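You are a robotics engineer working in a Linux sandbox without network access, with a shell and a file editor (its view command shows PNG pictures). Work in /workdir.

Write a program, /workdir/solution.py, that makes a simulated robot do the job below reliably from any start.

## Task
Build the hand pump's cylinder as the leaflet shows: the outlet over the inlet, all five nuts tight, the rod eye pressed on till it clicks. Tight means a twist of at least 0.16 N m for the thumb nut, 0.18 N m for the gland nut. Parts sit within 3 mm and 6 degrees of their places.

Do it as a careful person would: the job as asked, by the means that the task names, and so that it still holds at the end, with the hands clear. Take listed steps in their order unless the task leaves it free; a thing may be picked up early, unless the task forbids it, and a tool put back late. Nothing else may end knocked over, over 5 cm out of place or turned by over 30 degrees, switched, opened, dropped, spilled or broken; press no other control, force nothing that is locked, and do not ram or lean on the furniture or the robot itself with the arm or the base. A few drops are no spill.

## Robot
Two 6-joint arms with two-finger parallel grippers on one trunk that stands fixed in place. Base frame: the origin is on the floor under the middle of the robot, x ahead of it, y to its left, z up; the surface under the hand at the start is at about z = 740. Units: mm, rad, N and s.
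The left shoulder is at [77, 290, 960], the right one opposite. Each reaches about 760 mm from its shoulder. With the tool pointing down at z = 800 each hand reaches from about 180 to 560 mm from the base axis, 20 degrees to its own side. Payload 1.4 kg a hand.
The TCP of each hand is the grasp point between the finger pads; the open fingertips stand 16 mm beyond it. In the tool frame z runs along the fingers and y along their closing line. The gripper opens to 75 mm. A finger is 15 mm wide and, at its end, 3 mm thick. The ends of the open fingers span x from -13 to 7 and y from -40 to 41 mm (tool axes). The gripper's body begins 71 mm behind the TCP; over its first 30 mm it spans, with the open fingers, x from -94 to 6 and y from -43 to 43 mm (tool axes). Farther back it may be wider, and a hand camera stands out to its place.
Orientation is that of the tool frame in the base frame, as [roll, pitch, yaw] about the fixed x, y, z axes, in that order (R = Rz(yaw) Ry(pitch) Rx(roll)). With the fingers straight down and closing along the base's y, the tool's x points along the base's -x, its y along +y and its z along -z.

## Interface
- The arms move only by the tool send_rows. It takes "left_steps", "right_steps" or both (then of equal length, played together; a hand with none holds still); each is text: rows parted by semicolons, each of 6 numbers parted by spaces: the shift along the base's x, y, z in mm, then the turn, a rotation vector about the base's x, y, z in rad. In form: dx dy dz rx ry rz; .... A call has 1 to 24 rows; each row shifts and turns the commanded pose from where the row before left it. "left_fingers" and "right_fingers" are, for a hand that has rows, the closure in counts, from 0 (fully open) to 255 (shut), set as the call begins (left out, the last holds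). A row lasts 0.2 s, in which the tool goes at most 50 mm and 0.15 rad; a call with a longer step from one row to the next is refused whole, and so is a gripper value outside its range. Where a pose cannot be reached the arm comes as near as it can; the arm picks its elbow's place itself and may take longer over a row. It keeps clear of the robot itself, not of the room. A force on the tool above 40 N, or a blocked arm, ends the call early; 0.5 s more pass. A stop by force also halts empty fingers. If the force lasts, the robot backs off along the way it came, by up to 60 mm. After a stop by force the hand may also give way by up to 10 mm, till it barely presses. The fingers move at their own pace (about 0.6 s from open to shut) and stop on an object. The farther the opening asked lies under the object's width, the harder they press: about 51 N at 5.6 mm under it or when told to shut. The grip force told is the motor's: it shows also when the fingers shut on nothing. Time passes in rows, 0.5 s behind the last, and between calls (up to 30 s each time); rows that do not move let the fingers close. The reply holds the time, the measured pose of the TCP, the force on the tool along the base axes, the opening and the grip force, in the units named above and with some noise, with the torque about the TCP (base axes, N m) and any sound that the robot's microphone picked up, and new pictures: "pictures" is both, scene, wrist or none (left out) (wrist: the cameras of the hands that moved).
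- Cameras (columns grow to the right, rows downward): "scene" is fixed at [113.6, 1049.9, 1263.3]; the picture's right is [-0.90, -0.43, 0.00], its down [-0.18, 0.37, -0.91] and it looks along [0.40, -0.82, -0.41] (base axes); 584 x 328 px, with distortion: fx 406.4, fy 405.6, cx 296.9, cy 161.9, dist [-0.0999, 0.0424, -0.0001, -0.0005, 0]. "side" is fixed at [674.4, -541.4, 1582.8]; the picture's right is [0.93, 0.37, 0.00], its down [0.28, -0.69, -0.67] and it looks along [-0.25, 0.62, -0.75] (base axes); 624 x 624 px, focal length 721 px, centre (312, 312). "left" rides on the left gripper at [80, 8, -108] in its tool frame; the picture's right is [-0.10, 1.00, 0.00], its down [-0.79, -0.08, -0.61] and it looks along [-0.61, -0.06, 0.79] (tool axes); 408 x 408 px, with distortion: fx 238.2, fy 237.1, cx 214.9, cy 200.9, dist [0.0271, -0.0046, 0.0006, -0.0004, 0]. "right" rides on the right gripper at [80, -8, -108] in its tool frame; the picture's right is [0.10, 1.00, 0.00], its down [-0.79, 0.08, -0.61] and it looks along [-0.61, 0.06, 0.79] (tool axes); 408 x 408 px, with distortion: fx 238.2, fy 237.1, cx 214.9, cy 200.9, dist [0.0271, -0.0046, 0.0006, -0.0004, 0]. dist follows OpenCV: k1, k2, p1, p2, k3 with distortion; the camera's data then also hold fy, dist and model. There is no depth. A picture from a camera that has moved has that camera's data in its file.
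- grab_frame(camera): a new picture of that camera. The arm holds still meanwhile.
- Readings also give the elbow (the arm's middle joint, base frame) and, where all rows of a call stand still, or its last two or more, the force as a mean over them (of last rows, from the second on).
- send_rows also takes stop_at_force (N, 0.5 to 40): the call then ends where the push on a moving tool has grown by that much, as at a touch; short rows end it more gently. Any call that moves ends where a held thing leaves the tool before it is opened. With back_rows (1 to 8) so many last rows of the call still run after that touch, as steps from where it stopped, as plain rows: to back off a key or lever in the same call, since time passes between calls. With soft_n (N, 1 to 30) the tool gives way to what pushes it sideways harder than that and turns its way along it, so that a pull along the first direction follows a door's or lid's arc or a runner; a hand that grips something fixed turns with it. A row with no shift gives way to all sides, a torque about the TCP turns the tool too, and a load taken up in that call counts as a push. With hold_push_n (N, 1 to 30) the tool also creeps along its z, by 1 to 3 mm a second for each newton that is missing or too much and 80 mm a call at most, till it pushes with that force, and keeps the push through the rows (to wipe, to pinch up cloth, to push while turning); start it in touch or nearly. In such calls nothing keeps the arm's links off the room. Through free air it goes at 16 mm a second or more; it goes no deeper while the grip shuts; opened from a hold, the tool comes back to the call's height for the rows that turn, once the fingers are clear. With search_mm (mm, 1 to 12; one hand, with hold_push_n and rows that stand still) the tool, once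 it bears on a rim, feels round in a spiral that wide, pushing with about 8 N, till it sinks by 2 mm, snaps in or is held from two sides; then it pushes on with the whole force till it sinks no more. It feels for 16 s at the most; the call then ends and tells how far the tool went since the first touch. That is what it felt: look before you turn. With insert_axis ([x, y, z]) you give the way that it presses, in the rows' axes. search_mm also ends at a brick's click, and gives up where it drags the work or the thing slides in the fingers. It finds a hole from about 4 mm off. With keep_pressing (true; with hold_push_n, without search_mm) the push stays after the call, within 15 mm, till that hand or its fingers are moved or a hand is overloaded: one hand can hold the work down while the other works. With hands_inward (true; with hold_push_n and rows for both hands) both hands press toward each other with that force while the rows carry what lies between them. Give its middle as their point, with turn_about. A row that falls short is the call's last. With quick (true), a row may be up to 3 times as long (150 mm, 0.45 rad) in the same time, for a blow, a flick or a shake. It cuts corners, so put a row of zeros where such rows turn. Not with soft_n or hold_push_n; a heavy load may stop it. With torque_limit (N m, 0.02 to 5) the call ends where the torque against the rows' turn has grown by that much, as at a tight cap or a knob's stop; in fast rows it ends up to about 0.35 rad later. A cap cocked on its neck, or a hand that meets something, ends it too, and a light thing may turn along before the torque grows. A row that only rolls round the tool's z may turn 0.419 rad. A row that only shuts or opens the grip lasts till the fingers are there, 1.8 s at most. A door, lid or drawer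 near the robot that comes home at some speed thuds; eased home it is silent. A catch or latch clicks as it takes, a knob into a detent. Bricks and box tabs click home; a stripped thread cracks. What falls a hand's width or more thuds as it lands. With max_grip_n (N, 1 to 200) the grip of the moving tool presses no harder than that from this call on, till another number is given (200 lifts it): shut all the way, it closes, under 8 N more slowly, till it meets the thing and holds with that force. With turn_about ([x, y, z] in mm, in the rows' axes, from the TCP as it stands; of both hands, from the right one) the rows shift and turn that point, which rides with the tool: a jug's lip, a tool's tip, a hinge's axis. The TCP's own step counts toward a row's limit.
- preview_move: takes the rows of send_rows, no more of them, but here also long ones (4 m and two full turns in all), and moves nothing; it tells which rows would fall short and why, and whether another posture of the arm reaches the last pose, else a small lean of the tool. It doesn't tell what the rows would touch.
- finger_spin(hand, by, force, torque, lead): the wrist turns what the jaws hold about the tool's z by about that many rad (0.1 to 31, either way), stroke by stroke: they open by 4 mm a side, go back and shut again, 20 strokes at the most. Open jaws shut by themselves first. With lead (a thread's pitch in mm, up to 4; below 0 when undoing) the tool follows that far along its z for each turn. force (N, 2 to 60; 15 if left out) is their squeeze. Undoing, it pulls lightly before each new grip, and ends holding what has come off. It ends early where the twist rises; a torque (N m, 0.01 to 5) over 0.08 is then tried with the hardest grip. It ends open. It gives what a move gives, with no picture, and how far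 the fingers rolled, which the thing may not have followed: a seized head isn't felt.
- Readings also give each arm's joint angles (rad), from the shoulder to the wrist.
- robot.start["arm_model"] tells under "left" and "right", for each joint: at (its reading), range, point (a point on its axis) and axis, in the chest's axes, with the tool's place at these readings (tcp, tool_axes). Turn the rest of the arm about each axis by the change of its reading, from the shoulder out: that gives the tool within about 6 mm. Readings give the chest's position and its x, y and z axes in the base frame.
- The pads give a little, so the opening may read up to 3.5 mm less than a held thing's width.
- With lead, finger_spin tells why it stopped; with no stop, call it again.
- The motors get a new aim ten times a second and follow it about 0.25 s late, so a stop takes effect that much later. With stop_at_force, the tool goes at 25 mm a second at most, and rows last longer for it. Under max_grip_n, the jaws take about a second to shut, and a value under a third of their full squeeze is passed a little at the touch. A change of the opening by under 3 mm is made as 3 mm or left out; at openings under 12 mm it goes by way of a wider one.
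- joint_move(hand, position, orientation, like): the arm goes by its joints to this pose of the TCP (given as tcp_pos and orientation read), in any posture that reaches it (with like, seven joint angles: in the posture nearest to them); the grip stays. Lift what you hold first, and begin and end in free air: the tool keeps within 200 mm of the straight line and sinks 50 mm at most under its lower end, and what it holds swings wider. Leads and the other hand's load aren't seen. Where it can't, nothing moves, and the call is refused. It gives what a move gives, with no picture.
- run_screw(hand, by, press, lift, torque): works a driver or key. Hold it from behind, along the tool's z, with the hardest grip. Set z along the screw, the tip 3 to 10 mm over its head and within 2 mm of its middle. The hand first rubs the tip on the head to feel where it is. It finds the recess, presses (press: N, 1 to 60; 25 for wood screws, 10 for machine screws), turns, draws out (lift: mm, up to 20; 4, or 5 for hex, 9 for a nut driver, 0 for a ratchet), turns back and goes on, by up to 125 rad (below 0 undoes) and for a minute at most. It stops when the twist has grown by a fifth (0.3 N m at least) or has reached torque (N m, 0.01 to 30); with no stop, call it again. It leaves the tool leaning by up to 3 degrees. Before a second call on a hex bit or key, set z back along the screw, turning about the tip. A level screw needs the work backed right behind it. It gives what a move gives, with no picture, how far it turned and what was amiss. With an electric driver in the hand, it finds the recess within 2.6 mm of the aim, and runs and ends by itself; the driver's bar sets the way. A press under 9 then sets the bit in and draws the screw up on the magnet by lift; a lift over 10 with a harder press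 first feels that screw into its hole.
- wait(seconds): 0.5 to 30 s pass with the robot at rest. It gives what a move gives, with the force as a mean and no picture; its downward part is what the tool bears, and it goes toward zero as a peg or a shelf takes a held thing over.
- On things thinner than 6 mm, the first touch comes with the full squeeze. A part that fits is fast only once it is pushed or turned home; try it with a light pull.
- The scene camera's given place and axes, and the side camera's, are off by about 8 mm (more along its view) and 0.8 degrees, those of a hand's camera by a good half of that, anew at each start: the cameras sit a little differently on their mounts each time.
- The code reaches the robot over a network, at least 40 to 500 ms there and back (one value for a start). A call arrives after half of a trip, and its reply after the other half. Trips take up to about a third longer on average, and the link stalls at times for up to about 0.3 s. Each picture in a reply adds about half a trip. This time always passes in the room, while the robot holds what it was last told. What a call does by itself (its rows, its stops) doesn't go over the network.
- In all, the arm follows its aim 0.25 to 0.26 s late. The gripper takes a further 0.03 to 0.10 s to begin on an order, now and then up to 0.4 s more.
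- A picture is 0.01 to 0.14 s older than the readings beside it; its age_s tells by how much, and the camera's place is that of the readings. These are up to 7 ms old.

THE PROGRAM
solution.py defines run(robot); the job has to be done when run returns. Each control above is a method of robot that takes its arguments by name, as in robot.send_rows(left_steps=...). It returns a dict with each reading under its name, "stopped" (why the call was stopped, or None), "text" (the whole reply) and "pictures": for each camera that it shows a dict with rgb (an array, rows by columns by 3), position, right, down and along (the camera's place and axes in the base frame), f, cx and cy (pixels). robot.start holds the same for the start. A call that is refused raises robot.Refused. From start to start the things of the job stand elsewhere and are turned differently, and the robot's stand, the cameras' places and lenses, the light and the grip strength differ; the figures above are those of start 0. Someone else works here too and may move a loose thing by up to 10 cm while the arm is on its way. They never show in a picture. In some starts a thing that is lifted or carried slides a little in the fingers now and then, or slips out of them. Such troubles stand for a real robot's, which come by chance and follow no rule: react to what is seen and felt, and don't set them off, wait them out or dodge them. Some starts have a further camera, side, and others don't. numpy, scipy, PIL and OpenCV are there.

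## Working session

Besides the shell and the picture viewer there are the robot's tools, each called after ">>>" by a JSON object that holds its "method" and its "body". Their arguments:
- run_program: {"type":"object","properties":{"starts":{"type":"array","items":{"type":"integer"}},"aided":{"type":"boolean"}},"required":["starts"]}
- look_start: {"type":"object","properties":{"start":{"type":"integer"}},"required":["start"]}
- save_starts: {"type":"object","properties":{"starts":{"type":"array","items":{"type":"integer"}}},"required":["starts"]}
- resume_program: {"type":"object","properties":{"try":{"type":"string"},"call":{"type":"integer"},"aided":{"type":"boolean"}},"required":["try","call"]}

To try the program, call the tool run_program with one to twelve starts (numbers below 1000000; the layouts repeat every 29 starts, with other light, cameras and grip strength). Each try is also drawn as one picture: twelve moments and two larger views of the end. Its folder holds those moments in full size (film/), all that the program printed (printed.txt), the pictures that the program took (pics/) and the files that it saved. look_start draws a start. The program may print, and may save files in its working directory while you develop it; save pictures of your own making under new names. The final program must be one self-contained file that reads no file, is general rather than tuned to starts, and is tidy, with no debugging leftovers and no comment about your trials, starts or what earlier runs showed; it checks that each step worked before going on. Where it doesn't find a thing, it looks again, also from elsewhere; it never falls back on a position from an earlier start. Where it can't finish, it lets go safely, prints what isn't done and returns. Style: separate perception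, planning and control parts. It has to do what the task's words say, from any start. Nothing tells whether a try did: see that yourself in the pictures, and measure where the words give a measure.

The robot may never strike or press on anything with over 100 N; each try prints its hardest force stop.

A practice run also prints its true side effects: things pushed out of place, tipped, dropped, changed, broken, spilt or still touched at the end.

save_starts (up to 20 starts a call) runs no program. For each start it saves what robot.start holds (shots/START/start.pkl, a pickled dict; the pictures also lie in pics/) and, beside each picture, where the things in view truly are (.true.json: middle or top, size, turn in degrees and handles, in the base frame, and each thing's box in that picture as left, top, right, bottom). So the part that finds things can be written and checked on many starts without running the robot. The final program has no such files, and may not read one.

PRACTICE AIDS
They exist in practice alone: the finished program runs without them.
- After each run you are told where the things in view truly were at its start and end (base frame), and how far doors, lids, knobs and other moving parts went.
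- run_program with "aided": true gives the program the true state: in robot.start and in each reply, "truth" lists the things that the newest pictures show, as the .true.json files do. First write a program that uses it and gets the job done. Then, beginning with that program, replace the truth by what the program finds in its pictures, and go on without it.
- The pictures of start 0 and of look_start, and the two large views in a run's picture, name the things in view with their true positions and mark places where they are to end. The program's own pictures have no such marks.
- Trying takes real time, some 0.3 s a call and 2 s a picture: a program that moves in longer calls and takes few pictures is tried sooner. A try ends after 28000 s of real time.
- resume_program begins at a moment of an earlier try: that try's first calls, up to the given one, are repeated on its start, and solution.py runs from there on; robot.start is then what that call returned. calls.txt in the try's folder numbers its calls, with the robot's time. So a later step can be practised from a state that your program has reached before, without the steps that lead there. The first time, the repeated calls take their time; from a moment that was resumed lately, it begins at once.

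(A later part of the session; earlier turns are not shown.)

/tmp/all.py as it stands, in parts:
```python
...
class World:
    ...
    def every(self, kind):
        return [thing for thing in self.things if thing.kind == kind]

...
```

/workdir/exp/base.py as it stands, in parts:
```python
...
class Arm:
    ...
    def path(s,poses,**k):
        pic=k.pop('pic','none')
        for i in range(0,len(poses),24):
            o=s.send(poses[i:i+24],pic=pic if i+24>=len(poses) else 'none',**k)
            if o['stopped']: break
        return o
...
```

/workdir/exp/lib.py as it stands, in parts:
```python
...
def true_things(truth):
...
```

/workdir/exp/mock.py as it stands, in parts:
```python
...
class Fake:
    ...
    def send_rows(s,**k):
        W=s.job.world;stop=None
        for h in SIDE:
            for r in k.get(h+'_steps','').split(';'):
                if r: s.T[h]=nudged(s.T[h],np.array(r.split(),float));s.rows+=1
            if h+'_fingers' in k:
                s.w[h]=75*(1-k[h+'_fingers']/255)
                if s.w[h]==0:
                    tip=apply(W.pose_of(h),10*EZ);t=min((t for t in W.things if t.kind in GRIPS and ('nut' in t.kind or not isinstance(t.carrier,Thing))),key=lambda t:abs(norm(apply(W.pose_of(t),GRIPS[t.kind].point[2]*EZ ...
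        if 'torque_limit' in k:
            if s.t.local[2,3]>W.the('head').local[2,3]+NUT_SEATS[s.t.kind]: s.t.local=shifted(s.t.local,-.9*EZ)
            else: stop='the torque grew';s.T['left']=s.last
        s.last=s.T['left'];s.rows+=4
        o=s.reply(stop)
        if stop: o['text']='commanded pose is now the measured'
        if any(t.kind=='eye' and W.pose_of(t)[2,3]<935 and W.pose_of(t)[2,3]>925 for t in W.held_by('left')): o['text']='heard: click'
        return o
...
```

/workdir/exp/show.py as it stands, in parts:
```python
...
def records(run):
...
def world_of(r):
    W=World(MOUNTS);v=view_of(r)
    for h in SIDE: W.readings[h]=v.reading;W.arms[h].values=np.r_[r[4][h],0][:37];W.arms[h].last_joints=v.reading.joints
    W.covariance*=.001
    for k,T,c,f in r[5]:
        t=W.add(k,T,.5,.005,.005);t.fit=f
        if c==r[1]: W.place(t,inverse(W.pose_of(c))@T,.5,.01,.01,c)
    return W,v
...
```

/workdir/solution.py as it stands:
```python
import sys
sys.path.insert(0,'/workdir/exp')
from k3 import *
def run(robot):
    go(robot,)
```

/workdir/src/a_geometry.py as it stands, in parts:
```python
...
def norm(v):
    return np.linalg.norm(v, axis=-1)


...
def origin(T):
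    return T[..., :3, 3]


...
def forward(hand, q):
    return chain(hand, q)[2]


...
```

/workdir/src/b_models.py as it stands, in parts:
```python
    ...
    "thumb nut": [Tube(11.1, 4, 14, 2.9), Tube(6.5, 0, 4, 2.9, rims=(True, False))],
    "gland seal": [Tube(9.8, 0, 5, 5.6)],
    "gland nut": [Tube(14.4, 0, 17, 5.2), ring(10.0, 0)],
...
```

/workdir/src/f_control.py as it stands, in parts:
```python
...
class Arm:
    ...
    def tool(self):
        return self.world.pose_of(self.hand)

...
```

View /workdir/v/a.png

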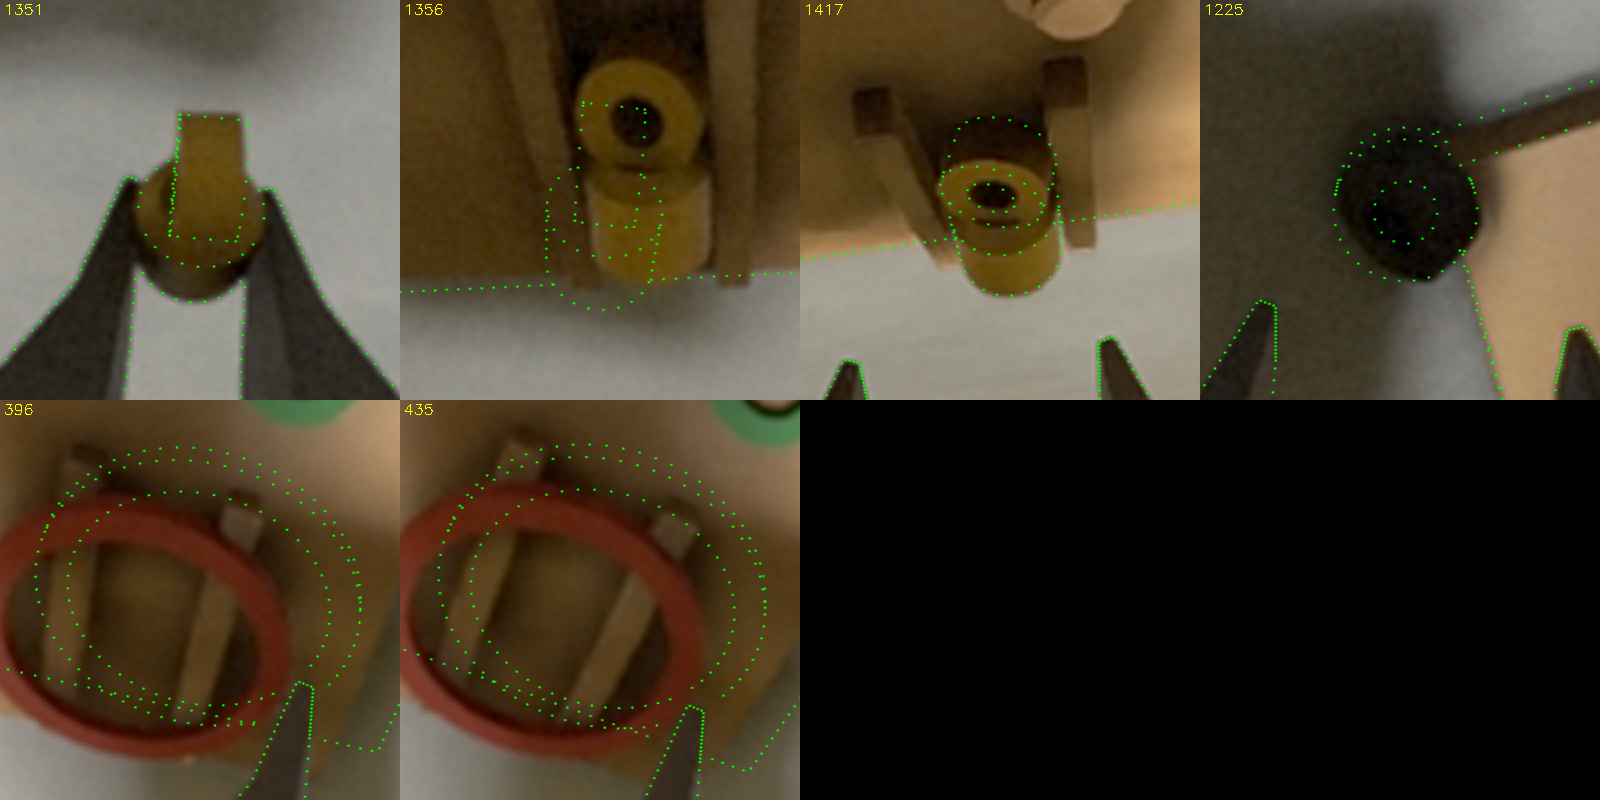

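```bash
cd /workdir/exp; export OMP_NUM_THREADS=1; cat > q11.py <<'E'
from show import *
E=[]
for d in sorted(glob.glob('../runs/03[57]_start*')):
    run=os.path.basename(d);R=records(run);n=min(len(R)-1,70);r=R[n];W,v=world_of(r)
    T={k:P for x in R[:n] for k,P,t in true_things(x[6])};ks=[k for k in('board','disc','barrel seal','gland seal') if W.every(k) and k in T and norm((origin(T[k])-origin(W.the(k).local))[:2])<25]
    if not ks: continue
    g=np.median([origin(T[k])-origin(W.the(k).local) for k in ks],0)*[1,1,0];s=f'{run[4:]} g{g[:2].round()}'
    for h in SIDE:
        r0=next(x for x in R if x[1]==h);q,sl,_=r0[3];e=origin(W.arms[h].tool(q,sl))+g-origin(forward(h,q));E.append(np.r_[e,W.arms[h].values[:3]+g,W.arms[h].values[3:12]*1000]);s+=f' | tip {e.round()} base {(W.arms[h].values[:3]+g).round()}'
    st=[(round(float(x[3][0][2]),2),round(float(x[4][x[1]][36]),1)) for x in R if x[3][0][2]<.75 and len(x[4][x[1]])>36][:60:20]
    print(s.replace('  ',' ').replace('. ',' ').replace('.]',']'),st)
print(np.mean(E,0),np.std(E,0),sep='\n')
print([x[3][0] for x in R if x[0] in(396,435)])
E
python q11.py
```

```text
start0 g[ 3 -1] | tip [ 1 9 -0] base [17 1 -5] | tip [-3 2 1] base [-7 -1 -2] []
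start1 g[ 2 -2] | tip [ 2 0 -2] base [ 1 -1 -1] | tip [ 1 -1 1] base [ 3 -1 -1] [(0.68, -0.3)]
start2 g[1 7] | tip [ 3 2 -0] base [-9 12 -1] | tip [-6 3 3] base [ 9 6 -3] [(0.65, -0.5)]
start3 g[-4 -4] | tip [-2 4 -2] base [-5 0 -2] | tip [-2 1 -1] base [-5 0 -2] [(0.74, -0.1)]
start4 g[-0 2] | tip [0 1 2] base [-6 7 1] | tip [-6 3 2] base [ 1 6 -1] [(0.73, 0.3)]
start5 g[5 8] | tip [-3 -9 1] base [-9 13 1] | tip [-1 3 1] base [21 10 -5] []
start6 g[ 6 -5] | tip [-2 4 1] base [12 -6 -5] | tip [-0 1 1] base [ 4 -2 -3] [(0.71, -0.9)]
start7 g[ 1 -1] | tip [-3 -1 -1] base [-5 -0 -4] | tip [-1 -3 1] base [ 9 -5 -4] []
start8 g[-5 -4] | tip [ 0 3 -0] base [-14  4 -1] | tip [-1 2 2] base [ 3 -6 -1] [(0.75, -0.2)]
start9 g[ 6 -4] | tip [-5 0 0] base [14 -0 -5] | tip [ 3 -2 2] base [-1 -0 -1] []
start10 g[-0 -2] | tip [ 1 2 -1] base [ 1 -2 0] | tip [-1 -0 1] base [ 0 1 -2] [(0.56, 0.0)]
start11 g[-4 4] | tip [-2 2 1] base [ 4 6 -0] | tip [-1 6 2] base [-11  2  2] []
start12 g[ 4 -2] | tip [-0 0 1] base [-4 2 -1] | tip [-1 -8 1] base [11 -5 -3] [(0.69, -0.3)]
start13 g[-3 -2] | tip [0 0 1] base [-9 2 1] | tip [-3 2 1] base [ 1 -1 -1] [(0.64, 0.3)]
start14 g[10 -5] | tip [ 0 8 -0] base [12 -2 -3] | tip [ 1 -4 1] base [ 8 -6 -1] [(0.72, -0.0)]
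start15 g[-4 2] | tip [2 4 3] base [3 4 3] | tip [-2 2 1] base [-4 5 -1] [(0.72, 0.1)]
start16 g[ 3 -3] | tip [ 1 4 -0] base [ 4 -3 -1] | tip [-2 -1 -1] base [-1 -3 -0] [(0.71, 0.4), (0.51, -0.0)]
start17 g[ 1 -0] | tip [-3 5 -1] base [ 1 2 -2] | tip [-1 1 2] base [-1 -1 1] [(0.7, 0.1)]
start18 g[3 1] | tip [-1 -3 1] base [-7 2 1] | tip [ 1 -7 2] base [15 1 -3] [(0.72, -0.6)]
start19 g[15 -2] | tip [2 8 3] base [12 1 -1] | tip [ 4 13 3] base [23 -4 -4] [(0.63, 0.6)]
[ -0.74   1.42   0.73   2.3    0.92  -1.59  -1.23 -16.77  -0.29  -0.24   5.37  -2.57  12.54  -3.17  -2.58]
[ 2.16  4.23  1.22  8.87  4.48  1.98  2.46  6.37  0.66  5.62  6.09  4.78 41.82 21.53 36.81]
[array([0.4 , 1.08, 0.84, 0.93, 1.58, 0.01]), array([ 0.4 ,  1.07,  0.87,  0.91,  1.56, -0.15])]
```

```bash
cd /workdir; ls; wc -l src/*.py; cp -r src old/src_037; cat shim.sh; cat exp/full.py
```

```text
exp
old
pics
runs
shim.sh
shots
solution.py
src
start0
truth.py
v
   221 src/a_geometry.py
   262 src/b_models.py
   500 src/c_estimate.py
   329 src/d_detect.py
   431 src/e_plan.py
   184 src/f_control.py
   284 src/g_hands.py
   467 src/h_task.py
  2678 total
#!/bin/sh
# usage: shim.sh module "args"
printf "import sys\nsys.path.insert(0,'/workdir/exp')\nfrom $1 import *\ndef run(robot):\n    go(robot,$2)\n" > /workdir/solution.py
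"""runs the builder with logging and checkpoints; RESUME=(path) to go on from one"""
from lib import *
import lib,traceback,resource
cv2.setNumThreads(1)
class Spy:
    def __init__(s,robot): s.r=robot;s.start=robot.start;s.n=0;s.Refused=robot.Refused;s.truth=[];s.clock=0;s.pics=0
    def __getattr__(s,name):
        f=getattr(s.r,name)
        def call(**k):
            o=f(**k);s.n+=1;s.clock=o.get('clock',s.clock);s.pics+=len(o.get('pictures') or {})
            if o.get('truth'): s.truth=true_things(o['truth'])
            extra=[l for l in o['text'].split('\n') if l and not l.startswith(('left_','right_','chest','clock','stops so','left joints allow','right joints allow','truth'))]
            if extra: lib.log(f'[{s.n}]',' | '.join(extra)[:200])
            if os.path.exists('/workdir/STOP') or os.path.exists('STOP'): raise KeyboardInterrupt
            return o
        return call
SPY=[None];LOG=[None]
def log(*a):
    t=' '.join(str(np.round(x,2) if isinstance(x,(float,np.ndarray,np.floating)) else x) for x in a).replace('np.float64','').replace('np.float32','')
    LOG[0].write(f'{SPY[0].n:4d} {t}\n');LOG[0].flush()
BAD=[0,5]
def say(*a):
    log('!!',*a);print(f'[{SPY[0].n}]',*a);BAD[0]+=1
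    if BAD[0]==BAD[1]: raise SystemExit
import fcntl,ctypes,contextlib
LIBC=ctypes.CDLL('libc.so.6')
@contextlib.contextmanager
def slot(n=4):
    while True:
        for i in range(n):
            f=open(f'/tmp/slot{i}','w')
            try: fcntl.flock(f,fcntl.LOCK_EX|fcntl.LOCK_NB)
            except OSError: f.close();continue
            try: yield
            finally: LIBC.malloc_trim(0);f.close()
            return
        import select;select.select([],[],[],2)
lib.log=log;lib.print=say
def save(job,k):
    keep={}
    for h,a in job.arms.items():
        keep[h]=a.robot,a.reply,a.view._maps;a.robot=None;a.reply={k:v for k,v in a.reply.items() if k!='pictures'};a.view._maps=None
    room=job.world.table_room;job.world.table_room=np.float16(room);sm={h:a.view.smooth for h,a in job.arms.items()}
    for a in job.arms.values(): a.view.smooth=None
    pickle.dump((SPY[0].n,k,job),open(f'ck_{SPY[0].n}.pkl','wb'));job.world.table_room=room
    for h,a in job.arms.items(): a.robot,a.reply,a.view._maps=keep[h];a.view.smooth=sm[h]
def load(path):
    n,k,job=pickle.load(open(path,'rb'));job.world.table_room=np.float64(job.world.table_room)
    for a in job.arms.values(): a.view.smooth=cv2.GaussianBlur(a.view.rgb.astype(np.float32),(0,0),.6)
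    for t in job.world.things: t.shapes,t.surface=SHAPES[t.kind],SURFACE[t.kind]
    return n,k,job
_take=Arm.take
def take(self,reply):
    _take(self,reply)
    if self.hand in (reply.get('pictures') or {}):
        W=self.world;p={k:v for k,v in reply['pictures'][self.hand].items() if k!='rgb'}
        pickle.dump((SPY[0].n,self.hand,p,tuple(self.view.reading),{h:a.values.copy() for h,a in W.arms.items()},[(t.kind,W.pose_of(t),t.carrier if isinstance(t.carrier,str) else None,self.fits.get(t) and self.fits[t][3:]) for t in W.things],[t for _,_,t in SPY[0].truth]),open('views.pkl','ab'))
Arm.take=take
def truly(job,kind,p):
    T=[(norm(origin(P)[:2]-p[:2]),t) for k,P,t in SPY[0].truth if k==kind]
    if not T: return ''
    t=min(T,key=lambda x:x[0])[1];return f"z{t['foot_top_z'][0]-740:.0f}"+(f" tilt{t['tilt']}" if t['tilt']>1 and kind!='ball' else '')
def go(robot,resume=None,last=99,hook=None,hang=0):
    if hang and int(robot.start['left_tcp_pos'][0]*10)%hang==0:
        _at=Fitting.pose_at;print('hang');d=about(EZ,robot.start['left_tcp_pos'][1]*7)@EX*3
        Fitting.pose_at=lambda s,z:shifted(_at(s,z),d*(s.thing.kind=='barrel seal' and z>80))
    spy=SPY[0]=Spy(robot);LOG[0]=open('log.txt','w');out=[];t0=time.time()
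    try:
        if resume:
            spy.n,k,job=load(resume)
            for a in job.arms.values(): a.robot=spy
            a=job.arms['left'];a.take({k:v for k,v in robot.start.items() if k!='pictures'});a.hold_here()
        else:
            job=Builder(spy);k=0
            with slot(): job.survey()
            out.append(f'survey@{spy.n} missing {job.world.missing()}')
            for t in job.world.things: log('have',t.kind,job.world.middle_of(t),int(np.degrees(tilt_of(t.local))),t.score)
            save(job,0)
        if hook: return hook(job)
        steps=job.steps()
        while k<min(last,len(steps)):
            verb,f,a=steps[k];log('=====',k,verb,a,spy.clock);BAD[0]=0;job.attempt(f,*a);k+=1;save(job,k);LIBC.malloc_trim(0);th=job.fitted.get((a+(None,))[:2]) or job.fitted['head',None]
            out.append(f"{verb[0] if verb!='fit' else a[0].replace('thumb ','').replace('barrel seal','seal').replace('gland ','g')}@{spy.n} {truly(job,th.kind,origin(job.world.pose_of(th)))}".strip())
        job.withdraw();out.append('END')
    except Mishap as e: say('Stopped',e);job.withdraw()
    except (SystemExit,KeyboardInterrupt): pass
    except BaseException: log(traceback.format_exc());print(traceback.format_exc()[-700:])
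    finally: print(', '.join(out),f't={spy.clock} pics={spy.pics} real={time.time()-t0:.0f} cpu={time.process_time():.0f} mem={resource.getrusage(0).ru_maxrss//1000}')
```

```bash
cd /workdir; cat src/f_control.py
```

```text
# ======================================================================================
# Control: moving a soft arm whose joints stick
# ======================================================================================

STIFFNESS = np.array([80.0, 80.0, 80.0, 40.0, 10.0, 10.0])  # N m per rad between command and reading
SHAKE = np.array([0.009, 0.012, 0.014, 0.017, 0.018, 0.017])  # just enough to free each unloaded joint


def load_friction(hand, q):
    """By how much more each joint trails its command because of the weight that it bears."""
    return abs(gravity_torque(hand, q)) * [0, 0.15, 0.16, 0.2, 0.1, 0] / STIFFNESS


def read_pose(reply, hand):
    return pose(reply[hand + "_tcp_pos"], Rotation.from_euler("xyz", reply[hand + "_orientation"]).as_matrix())


def row_lengths(hand, q, speed, spin):
    """How many rows each step of a joint path takes at so many mm and rad a row."""
    T = forward(hand, q)
    turns = turn_vector(axes(T[1:]) @ np.swapaxes(axes(T[:-1]), -1, -2))
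    return np.maximum(norm(np.diff(origin(T), axis=0)) / speed, norm(turns) / spin)


def paced(hand, corners, speed, spin=0.125):
    """One set of joint angles a row along a path, easing out at its end."""
    q = np.vstack([np.linspace(a, b, 6, endpoint=False) for a, b in zip(corners, corners[1:])] + [corners[-1]])
    done = np.r_[0, np.cumsum(np.maximum(row_lengths(hand, q, speed, spin), norm(np.diff(q, axis=0)) / 0.2) + 1e-9)]
    left, step = [0.0], min(1.0, 2.5 / speed)
    while left[-1] + step < done[-1]:
        left.append(left[-1] + step)
        step = min(1.0, 2.5 * step)
    return np.stack([np.interp(done[-1] - np.array(left[::-1]), done, joint) for joint in q.T], -1)


class Arm:
    """Drives one arm. Each command leads the wanted joint angles by the friction learnt so far."""

    def __init__(self, robot, world, hand):
        self.robot, self.world, self.hand, self.model = robot, world, hand, world.arms[hand]
        self.lead = np.array([[-6, -8, -8, -12, -13, -13], [6, 3, 5, 12, 13, 13]]) / 1000
        self.way, self.aim, self.view = np.ones(6), read_pose(robot.start, hand), None
        self.fits, self.heard = {}, ""
        self.take(robot.start)

    def take(self, reply):
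        measured = read_pose(reply, self.hand)
        if "commanded pose is now the measured" in reply.get("text", ""):
            self.aim = measured
        q = joints_for(self.hand, measured)
        self.lag = np.nan_to_num(joints_for(self.hand, self.aim) - q)
        self.reply, self.width = reply, reply[self.hand + "_grip_width"]
        reading = Reading(q, np.tanh(self.lag / 0.005), self.width)
        self.world.note(self.hand, reading)
        if self.hand in (reply.get("pictures") or {}):
            self.view = View(self.hand, reply["pictures"][self.hand], reading)
            self.fits = self.world.observe(self.view)
        self.heard += "".join(line for line in reply.get("text", "").splitlines() if "heard" in line)

    def sees(self, thing):
        """Whether the last picture shows a thing; of the ball in its seat there is only the glint."""
        if thing.kind == "ball" and isinstance(thing.carrier, Thing):
            top = apply(thing.carrier.local, square(4, 0.5) + 40 * EZ)
            return self.world.shows(self.view, top.mean(0)) and self.view.glint(
                self.view.pixels(self.world.camera_of(self.view), top)) > 0.05
        return is_good(self.fits.get(thing), thing.kind)

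    def tool(self):
        return self.world.pose_of(self.hand)

    def joints(self):
        reading = self.world.readings[self.hand]
        return reading.joints + self.model.values[self.model.BACKLASH] * reading.slack

    def send(self, commands, opening=None, look=False, **options):
        """Sends joint commands, one a row; gives why the robot stopped, if it did."""
        commands = np.clip(commands, JOINT_LOW, JOINT_HIGH)
        commands[:, 2] = np.maximum(commands[:, 2], 0.3)
        poses, stride = [self.aim], 3 if options.get("quick") else 1
        for T in forward(self.hand, commands):
            step = motion_between(poses[-1], T)
            count = 1 + int(max(norm(step[:3]) / 49, norm(step[3:]) / 0.148) / stride)
            poses += list(nudged(poses[-1], np.arange(1, count + 1)[:, None] / count * step))
        if opening is not None:
            options[self.hand + "_fingers"] = int(np.clip(round(255 * (1 - opening / 75)), 0, 255))
        for first in range(1, len(poses), 24):
            rows, aim = [], self.aim
            for T in poses[first:first + 24]:
                step = motion_between(aim, T)  # the robot keeps 0.1 mm and 0.01 degree of each step
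                step = np.r_[step[:3].round(1), np.radians(np.degrees(step[3:]).round(2))]
                rows.append(" ".join(f"{value:.7f}" for value in step))
                aim = nudged(aim, step)
            pictures = "wrist" if look and first + 24 >= len(poses) else "none"
            reply = self.robot.send_rows(**{self.hand + "_steps": ";".join(rows)}, pictures=pictures, **options)
            self.aim = aim
            self.take(reply)
            stopped = reply["stopped"]
            if "out of reach" in reply["text"] or "force" in (stopped or ""):
                self.hold_here()
                stopped = stopped or "out of reach"
            if stopped:
                if look:
                    self.take(self.robot.send_rows(**{self.hand + "_steps": "0 0 0 0 0 0"}, pictures="wrist"))
                return stopped
        return None

    def hold_here(self):
        """Makes the measured pose the commanded one, after the robot has changed that by itself."""
        here = read_pose(self.reply, self.hand)
        with contextlib.suppress(self.robot.Refused):
            reply = self.robot.joint_move(hand=self.hand, position=list(origin(here)),
                                          orientation=list(self.reply[self.hand + "_orientation"]))
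            self.aim = here
            self.take(reply)

    def led(self, path):
        """The commands for a joint path, and how far each joint has run since it last reversed."""
        way, furthest, run, commands = self.way, self.joints(), np.zeros(6), []
        for q in path:
            ahead = (q - furthest) * way
            reverses = ahead < -0.002
            run = np.where(reverses, -ahead, run + np.maximum(ahead, 0))
            way, furthest = np.where(reverses, -way, way), np.where(reverses | (ahead > 0), q, furthest)
            lead = np.where(way > 0, self.lead[1], self.lead[0]) + way * load_friction(self.hand, q)
            commands.append(q + lead - self.model.values[self.model.BACKLASH] * way)
        self.way = way
        return np.array(commands), run

    def drive(self, path, free=True, look=False, force=0.0, **options):
        """Runs along a joint path, bearing down with a force. On a free way it learns the friction."""
        commands, run = self.led(path)
        commands -= force * jacobian(self.hand, path[-1])[2] / 1000 / STIFFNESS
        stopped = self.send(np.vstack([commands] + [commands[-1:]] * int(look)), look=look, **options)
        side, joint = (self.way > 0).astype(int), np.arange(6)
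        surprise = self.lag - self.lead[side, joint] - self.way * load_friction(self.hand, path[-1])
        if free and not stopped and abs(surprise).max() < 0.025:
            self.lead[side, joint] += 0.3 * np.clip(surprise, -0.008, 0.008) * (run > 0.012)
        elif free:  #DBG
            log("    surprise", (surprise * 1000).round(), self.reply[self.hand + "_force"])
        return stopped

    def reachable(self, poses):
        """The joint angles for a row of poses; at a joint's limit the tool leans instead."""
        q = self.model.joints(np.asarray(poses))
        for k in np.flatnonzero(joint_room(q) < 0.005):
            q[k] = self.model.nearest_joints(poses[k], q[k - 1] if k else self.joints())
        return q

    def straight(self, T):
        motion = motion_between(self.tool(), T)
        steps = np.linspace(0, 1, 2 + int(norm(motion[:3]) / 8 + norm(motion[3:]) / 0.08))
        return self.reachable(nudged(self.tool(), steps[:, None] * motion))

    def line(self, T, speed=12.0, **options):
        return self.drive(paced(self.hand, self.straight(T), speed), **options)

    def rise(self, height, speed=12.0, **options):
        return self.line(shifted(self.tool(), height * EZ), speed, **options)

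    def poise(self, T, onward, **options):
        """Comes to a pose with each joint already running the way that the move onward needs."""
        q, ahead = self.reachable([T, onward])
        ahead = ahead - q
        way = np.where(abs(ahead) > 0.006, np.sign(ahead), [1, 1, -1, 1, 1, 1])
        run_up = way * [0.013, 0.016, 0.016, 0.02, 0.024, 0.02]
        return self.drive(q - np.array([1, 1, 0.6, 0.25, 0])[:, None] * run_up, **options)

    def set_grip(self, opening, squeeze=None, look=False):
        options = {} if squeeze is None else {"max_grip_n": squeeze}
        self.send(joints_for(self.hand, self.aim)[None], opening, look, **options)

    def look(self):
        self.send(joints_for(self.hand, self.aim)[None], look=True)

    def press(self, poses, force, shake=0.0, **options):
        """Commands poses, one a row, with a force added, and shakes the joints so that they yield."""
        q = self.reachable(poses)
        push = jacobian(self.hand, q[-1])[:3].T @ force / 1000 / STIFFNESS
        swing = (-1.0) ** np.arange(len(q))[:, None] * np.minimum(1, np.arange(len(q))[::-1] / 3)[:, None]
        self.way = np.where(push != 0, np.sign(push), self.way)
        swing = shake * swing * (SHAKE + load_friction(self.hand, q)) * [1, 1, -1, 1, 1, 1]
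        return self.send(q + push + self.lead.mean(0) + swing, **options)
```

```bash
cd /workdir; cat src/g_hands.py
```

```text
# ======================================================================================
# Control: looking round, taking and putting down
# ======================================================================================

# The tour of looks over the table, for the left arm: heading, reach, height, pitch, roll and lean.
TOUR = np.array([(-0.95, 290, 975, -0.25, 0, 0), (-0.95, 330, 985, 0.3, 0, 0), (-0.95, 440, 970, 0.3, -0.2, 0),
                 (-0.65, 450, 970, 0.3, 0, 0), (-0.3, 430, 970, 0.3, 0.3, 0), (-0.55, 300, 970, -0.05, -1, 0.15),
                 (-0.35, 320, 985, 0.3, 0, 0), (-0.3, 260, 970, -0.3, 0.2, -0.25), (0, 270, 975, -0.05, 1, 0),
                 (0.25, 260, 985, 0.25, 0, 0), (0.6, 235, 985, 0.1, 0.3, 0)])
OVER_ALL, OVER_SMALL = TABLE + 205, TABLE + 62  # heights of the tool that clear parts not yet found


class Lookout:
    """Moves the arms about, one at a time, to find the parts."""

    def __init__(self, robot):
        self.world = World(MOUNTS)
        self.planner, self.finder = Planner(self.world), Finder(self.world)
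        self.arms = {hand: Arm(robot, self.world, hand) for hand in SIDE}
        self.parked, self.last_seen, self.strictness = set(), None, 1.0

    def go(self, hand, q, **options):
        arm, lowest = self.arms[hand], self.lowest() if self.world.missing() else TABLE
        corners = self.planner.route(hand, arm.joints(), q, {round(arm.width), round(options.get("opening", arm.width))}, lowest)
        self.parked.discard(hand)
        stopped = arm.drive(paced(hand, corners, 38.0), **options)
        if stopped:
            raise Mishap(f"the {hand} arm was stopped on its way: {stopped}")

    def lowest(self):
        return OVER_ALL if set(LARGE) & set(self.world.missing()) else OVER_SMALL

    def park(self, hand):
        if hand not in self.parked:
            self.go(hand, self.planner.joints(hand, PARK[hand]))
            self.parked.add(hand)

    def travel(self, hand, T, **options):
        self.park(OTHER[hand])
        arm, q = self.arms[hand], self.planner.joints(hand, T)
        self.go(hand, q if joint_room(q) > 0.01 else arm.model.nearest_joints(T, np.where(np.isnan(q), arm.joints(), q)),
                **options)

    def view_from(self, hand, q):
        self.park(OTHER[hand])
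        self.go(hand, q, opening=75, look=True)
        return self.arms[hand].view

    def tour(self, scatter=0.0):
        views = []
        for hand, side in SIDE.items():
            stops = TOUR + scatter * self.planner.random.normal(0, [0.15, 25, 10, 0.15, 0.4, 0.15], TOUR.shape)
            for yaw, reach, z, pitch, roll, lean in stops * [side, 1, 1, 1, side, side]:
                ahead = about(EZ, yaw) @ EX
                T = pose(arm_base(hand) * [1, 1, 0] + reach * ahead + z * EZ, about(ahead, lean) @ tool_axes(yaw, pitch, roll))
                q = np.clip(self.planner.joints(hand, T), JOINT_LOW + 0.04, JOINT_HIGH - 0.04)
                if joint_room(q) > 0 and self.planner.clearance(hand, q, 75)[0] > 20:
                    views.append(self.view_from(hand, q))
        return views

    def views_of(self, point, count, earlier=(), hands=tuple(SIDE), lowest=None, **wishes):
        """So many views of a point from different sides; earlier ones that show it from near by count."""
        world = self.world
        views = [view for view in earlier if world.shows(view, point) and norm(origin(world.camera_of(view)) - point) < 250]
        while len(views) < count:
            eyes = [origin(world.camera_of(view)) for view in views]
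            views.append(self.view_from(*self.planner.viewpoint(point, eyes, hands, lowest or self.lowest(), **wishes)))
        return views

    def survey(self):
        """Finds the board, the table's outline, the leaflet and the parts."""
        views = [arm.view for arm in self.arms.values()]
        for scatter in (0.0, 0.5, 0.5):
            if not self.world.every("board"):
                views = views[-12:] + self.tour(scatter)
                self.finder.balance(views)
                self.finder.find_board(views)
        if not self.world.every("board"):
            raise Mishap("the parts board was not found")
        self.finder.map_table(views)
        self.identify(views)

    def identify(self, views, near=None):
        """Enters the missing parts that the views show, after a closer look at each."""
        world, finder = self.world, self.finder
        for kind in (kind for kind in LARGE if kind in world.missing()):
            for tilt in RESTS.get(kind, (0,)):
                guess = finder.guess_large(views, kind, (tilt,), near)
                log("  large", kind, tilt, guess.score, origin(guess.pose))
                if guess.score > (0.1 if kind == "barrel" else 0.18):
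                    close = self.views_of(apply(guess.pose, MIDDLE[kind]), 2, distance=260, slope=0.8)
                    thing = finder.enter(views, guess)
                    fits = finder.review(close, [thing])
                    log("    fits", [fit.quality.round(2) for fit in fits])
                    if sum(is_good(fit, kind) and fit.quality > 0.28 * (tilt > 0) for fit in fits) > (tilt > 0):
                        break
                    world.remove(thing)
        places, close = list(finder.spots(views)), []
        while places and set(world.missing()) - set(LARGE):
            last = origin(world.camera_of(close[-1])) if close else arm_base(MAIN)
            place = places.pop(int(np.argmin(norm(np.array(places[:max(1, len(world.missing()))]) - last))))
            if not finder.explained(place):
                pair = self.views_of(place, 2, close)
                close = [view for view in close[-5:] if view not in pair] + pair
                guess = finder.guess_small(pair, place)
                log("  spot", place, [(g.kind, round(g.score, 2), g.pose is not None and int(np.degrees(tilt_of(g.pose)))) for g in finder.dbg[:3]])
                if guess.score > {"ball": 0.36, "gland nut": 0.5}.get(guess.kind, 0.39) * self.strictness:
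                    self.admit(pair, guess)

    def admit(self, views, guess):
        """Enters a small part, if need be in the stead of a less sure one of its kind."""
        world = self.world
        rivals = [thing for thing in world.loose() if thing.kind == guess.kind]
        if any(norm(world.middle_of(thing) - apply(guess.pose, MIDDLE[guess.kind])) < 12 for thing in world.things):
            return
        if guess.kind not in world.missing() and rivals and min(thing.score for thing in rivals) < guess.score - 0.1:
            world.remove(min(rivals, key=lambda thing: thing.score))
        if guess.kind in world.missing():
            self.finder.enter(views, guess)

    def search(self, near=None):
        """Looks for the missing parts: round the place where one was last, then all over the table."""
        if near is not None:
            point = near * [1, 1, 0] + (TABLE + 10) * EZ
            self.identify(self.views_of(point, 3, distance=280), point)
        if self.world.missing():
            self.identify(self.tour(1.0))
        if self.world.missing():
            self.strictness = max(self.strictness - 0.1, 0.7)

    def find_foot(self):
        """Finds the foot anew after it has moved."""
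        foot = self.world.the("foot")
        for count in (2, 4):
            views = self.views_of(origin(foot.local) + 50 * EZ, count, lowest=OVER_ALL, distance=300, slope=0.7)
            guess = self.finder.guess_large(views, "foot", near=origin(foot.local))
            log("  foot", guess.score, motion_between(foot.local, guess.pose))
            if guess.score > 0.25:
                self.world.place(foot, guess.pose, [2, 2, 0.3], 0.002, 0.05)
                if any(is_good(fit, "foot") for fit in self.finder.review(views, [foot])):
                    return
        raise Mishap("the foot is not where it was")


class Hands(Lookout):
    """Takes parts, carries them and puts them down, with either arm."""

    def lose(self, thing, why):
        """Gives up what was known of a part's place."""
        self.last_seen = self.world.middle_of(thing)
        if thing.kind == "foot":
            thing.misses = 2
        else:
            self.world.remove(thing)
        raise Mishap(f"the {thing.kind} {why}")

    def descend(self, arm, goal, start, tolerance, attempts=3, look=False, slack=0.6, pause=None):
        """Comes down to goal() from so far above, and again from there until it is near enough.

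        It goes on from the height pause only if it is well on its way there.
        """
        bias = np.zeros(3)
        for attempt in range(attempts):
            stopped = arm.poise(shifted(goal(), bias + start * EZ), shifted(goal(), bias))
            for height in (pause, 0) if pause else (0,):
                stopped = stopped or arm.line(shifted(goal(), bias + height * EZ), 6.0, look=look)
                if stopped:
                    raise Mishap(f"the {arm.hand} arm was stopped on its way down: {stopped}")
                miss = origin(arm.tool()) - origin(goal()) - height * EZ
                if norm(miss[:2]) > 3:
                    break
            log("    miss", miss, height)
            near = max(norm(miss[:2]), abs(miss[2]) - slack) < tolerance * (1 + attempt / attempts)
            if near and not height or attempt == attempts - 1:
                return miss + height * EZ
            bias = np.clip(bias - miss * (0.7 if norm(miss) > 2.5 else 1 / (attempt + 2)), [-12, -12, -6], 12)
            arm.rise(start - height)

    def close_on(self, thing, grasp):
        """Comes down over a part, after seeing that it is there, and shuts the fingers on it."""
        arm, world, grip = self.arms[grasp.hand], self.world, GRIPS[thing.kind]

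        def goal():
            return thing.local @ inverse(grasp.hold)

        thing.local = grasp.start
        world.loosen(thing, [1.5, 1.5, 0])
        self.travel(grasp.hand, shifted(goal(), grasp.rise * EZ), opening=grasp.opening, look=True)
        fit = arm.fits.get(thing)
        log("  hover", thing.kind, fit and (fit.quality.round(2), fit.surprise.round(1), fit.count))
        if thing.kind != "lump" and not arm.sees(thing):
            self.lose(thing, "is not where it was")
        over = apply(thing.local, thing.surface)[:, 2].max() + 4 - apply(goal(), 16 * EZ)[2]
        pause = over if over < 24 and thing.kind not in SEALS else None
        miss = self.descend(arm, goal, max(22, (pause or 0) + 14), 1.6, 6, arm.joints()[2] < 1.1, pause=pause)
        if norm(miss) > 4:
            arm.rise(grasp.rise)
            self.lose(thing, "cannot be reached as it seemed")
        if thing.kind in SEALS and thing.local[2, 3] < world.floor_under(origin(thing.local)) + 3:
            arm.press([shifted(goal(), -0.8 * EZ)] * 5, -1.5 * EZ, 1.0)
        arm.set_grip(0, grip.squeeze)
        log("  width", arm.width)
        if not self.holds(arm, thing.kind, 0.0):
            arm.set_grip(max(grasp.opening, arm.width + 6))
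            arm.rise(grasp.rise)
            self.lose(thing, "was not gripped")

    @staticmethod
    def holds(arm, kind, squash=0.2):
        width = GRIPS[kind].width
        return 8 < arm.width < 40 if kind == "lump" else max((1 - squash) * width - 4, 0.7) < arm.width < width + 3

    def take(self, thing, grasp):
        arm, world = self.arms[grasp.hand], self.world
        self.close_on(thing, grasp)
        hold = inverse(arm.tool()) @ thing.local
        hold = pose(origin(hold), turn_between(hold[:3, 2], unit(hold[:3, 2] * [1, 0, 1])) @ axes(hold))
        hold[1, 3] = grasp.hold[1, 3]  # the pads square and centre it
        world.place(thing, hold, [0.8, 0.4, 0.7], [0.012, 0.012 + 0.05 * (tilt_of(thing.local) > 0.1)], 0.012, grasp.hand)
        arm.rise(HOVER, 8.0, look=True, free=False)
        fit = arm.fits.get(thing)
        log("  held", fit and (fit.quality.round(2), fit.surprise.round(1), fit.count), motion_between(hold, thing.local), arm.width)
        self.check_hold(arm, thing)

    def check_hold(self, arm, thing):
        if not self.holds(arm, thing.kind):
            self.lose(thing, "slipped out of the fingers")

    def carry(self, thing, goals):
        """Brings a held part over the best of the goals; gives that goal."""
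        arm = self.arms[thing.carrier]
        goal = self.planner.placing(arm.hand, thing, goals)
        self.travel(arm.hand, shifted(goal.pose, goal.rise * EZ) @ inverse(thing.local), look=True)
        self.check_hold(arm, thing)
        return goal

    def put(self, thing, goals):
        """Sets a held part down on the table, and sees that it stays there."""
        arm, world = self.arms[thing.carrier], self.world
        goal = self.carry(thing, goals)
        arm.line(shifted(goal.pose, 2 * EZ) @ inverse(thing.local), 6.0, free=False)
        arm.press([shifted(goal.pose, z * EZ) @ inverse(thing.local) for z in (1, 0.5, 0, 0, 0, 0)], -1.0 * EZ, 1.0)
        self.check_hold(arm, thing)
        rest = np.radians(min(RESTS.get(thing.kind, (0,)), key=lambda tilt: abs(np.radians(tilt) - tilt_of(goal.pose))))
        settling = about(unit(np.cross(EZ, goal.pose[:3, 2])), rest - tilt_of(goal.pose))
        landed = world.resting(thing.kind, settling @ axes(goal.pose), world.middle_of(thing))
        log("  put", motion_between(goal.pose, world.pose_of(thing)))
        arm.set_grip(max(arm.width, GRIPS[thing.kind].width) + 10)
        world.place(thing, landed, [1.5, 1.5, 0.2], 0.002, 0.05)
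        arm.rise(goal.rise, 8.0, look=True, free=False)
        if thing.kind == "lump" or not arm.sees(thing):
            self.lose(thing, "is to be looked for where it was put")

    def move(self, thing, goals=(), nested=False):
        """Takes a part that can go to the goals at once, and says so; else brings it a move nearer to that."""
        try:
            grasp, stopover = self.planner.next_move(thing, goals)
        except Mishap:
            if nested:
                raise
            return self.work_free(thing)
        log("move", thing.kind, grasp.hand, np.array(self.planner.dbg), "from", origin(thing.local), int(np.degrees(tilt_of(thing.local))), "to", stopover and origin(stopover.pose))
        self.take(thing, grasp)
        if stopover:
            self.put(thing, [stopover])
        return stopover is None

    def work_free(self, thing):
        """For a part with no square grasp: moves a neighbour away, or takes the part anyhow."""
        world, planner, middle = self.world, self.planner, self.world.middle_of(thing)
        for other in sorted(world.loose(), key=lambda other: norm(world.middle_of(other) - middle))[1:5]:
            if np.isfinite(planner.taking_cost(thing, [other])) and np.isfinite(planner.taking_cost(other)):
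                return self.move(other, nested=True)
        if thing.kind not in LARGE and thing.kind not in SEALS:
            lump = world.add("lump", pose(), 1.0, 0.0)
            for lift in (0, 3, 6):
                lump.local = pose(middle * [1, 1, 0] + (world.floor_under(middle) + lift) * EZ)
                if np.isfinite(planner.taking_cost(lump, [thing])):
                    world.remove(thing)
                    return self.move(lump, nested=True)
            world.remove(lump)
        self.lose(thing, "cannot be reached")
```

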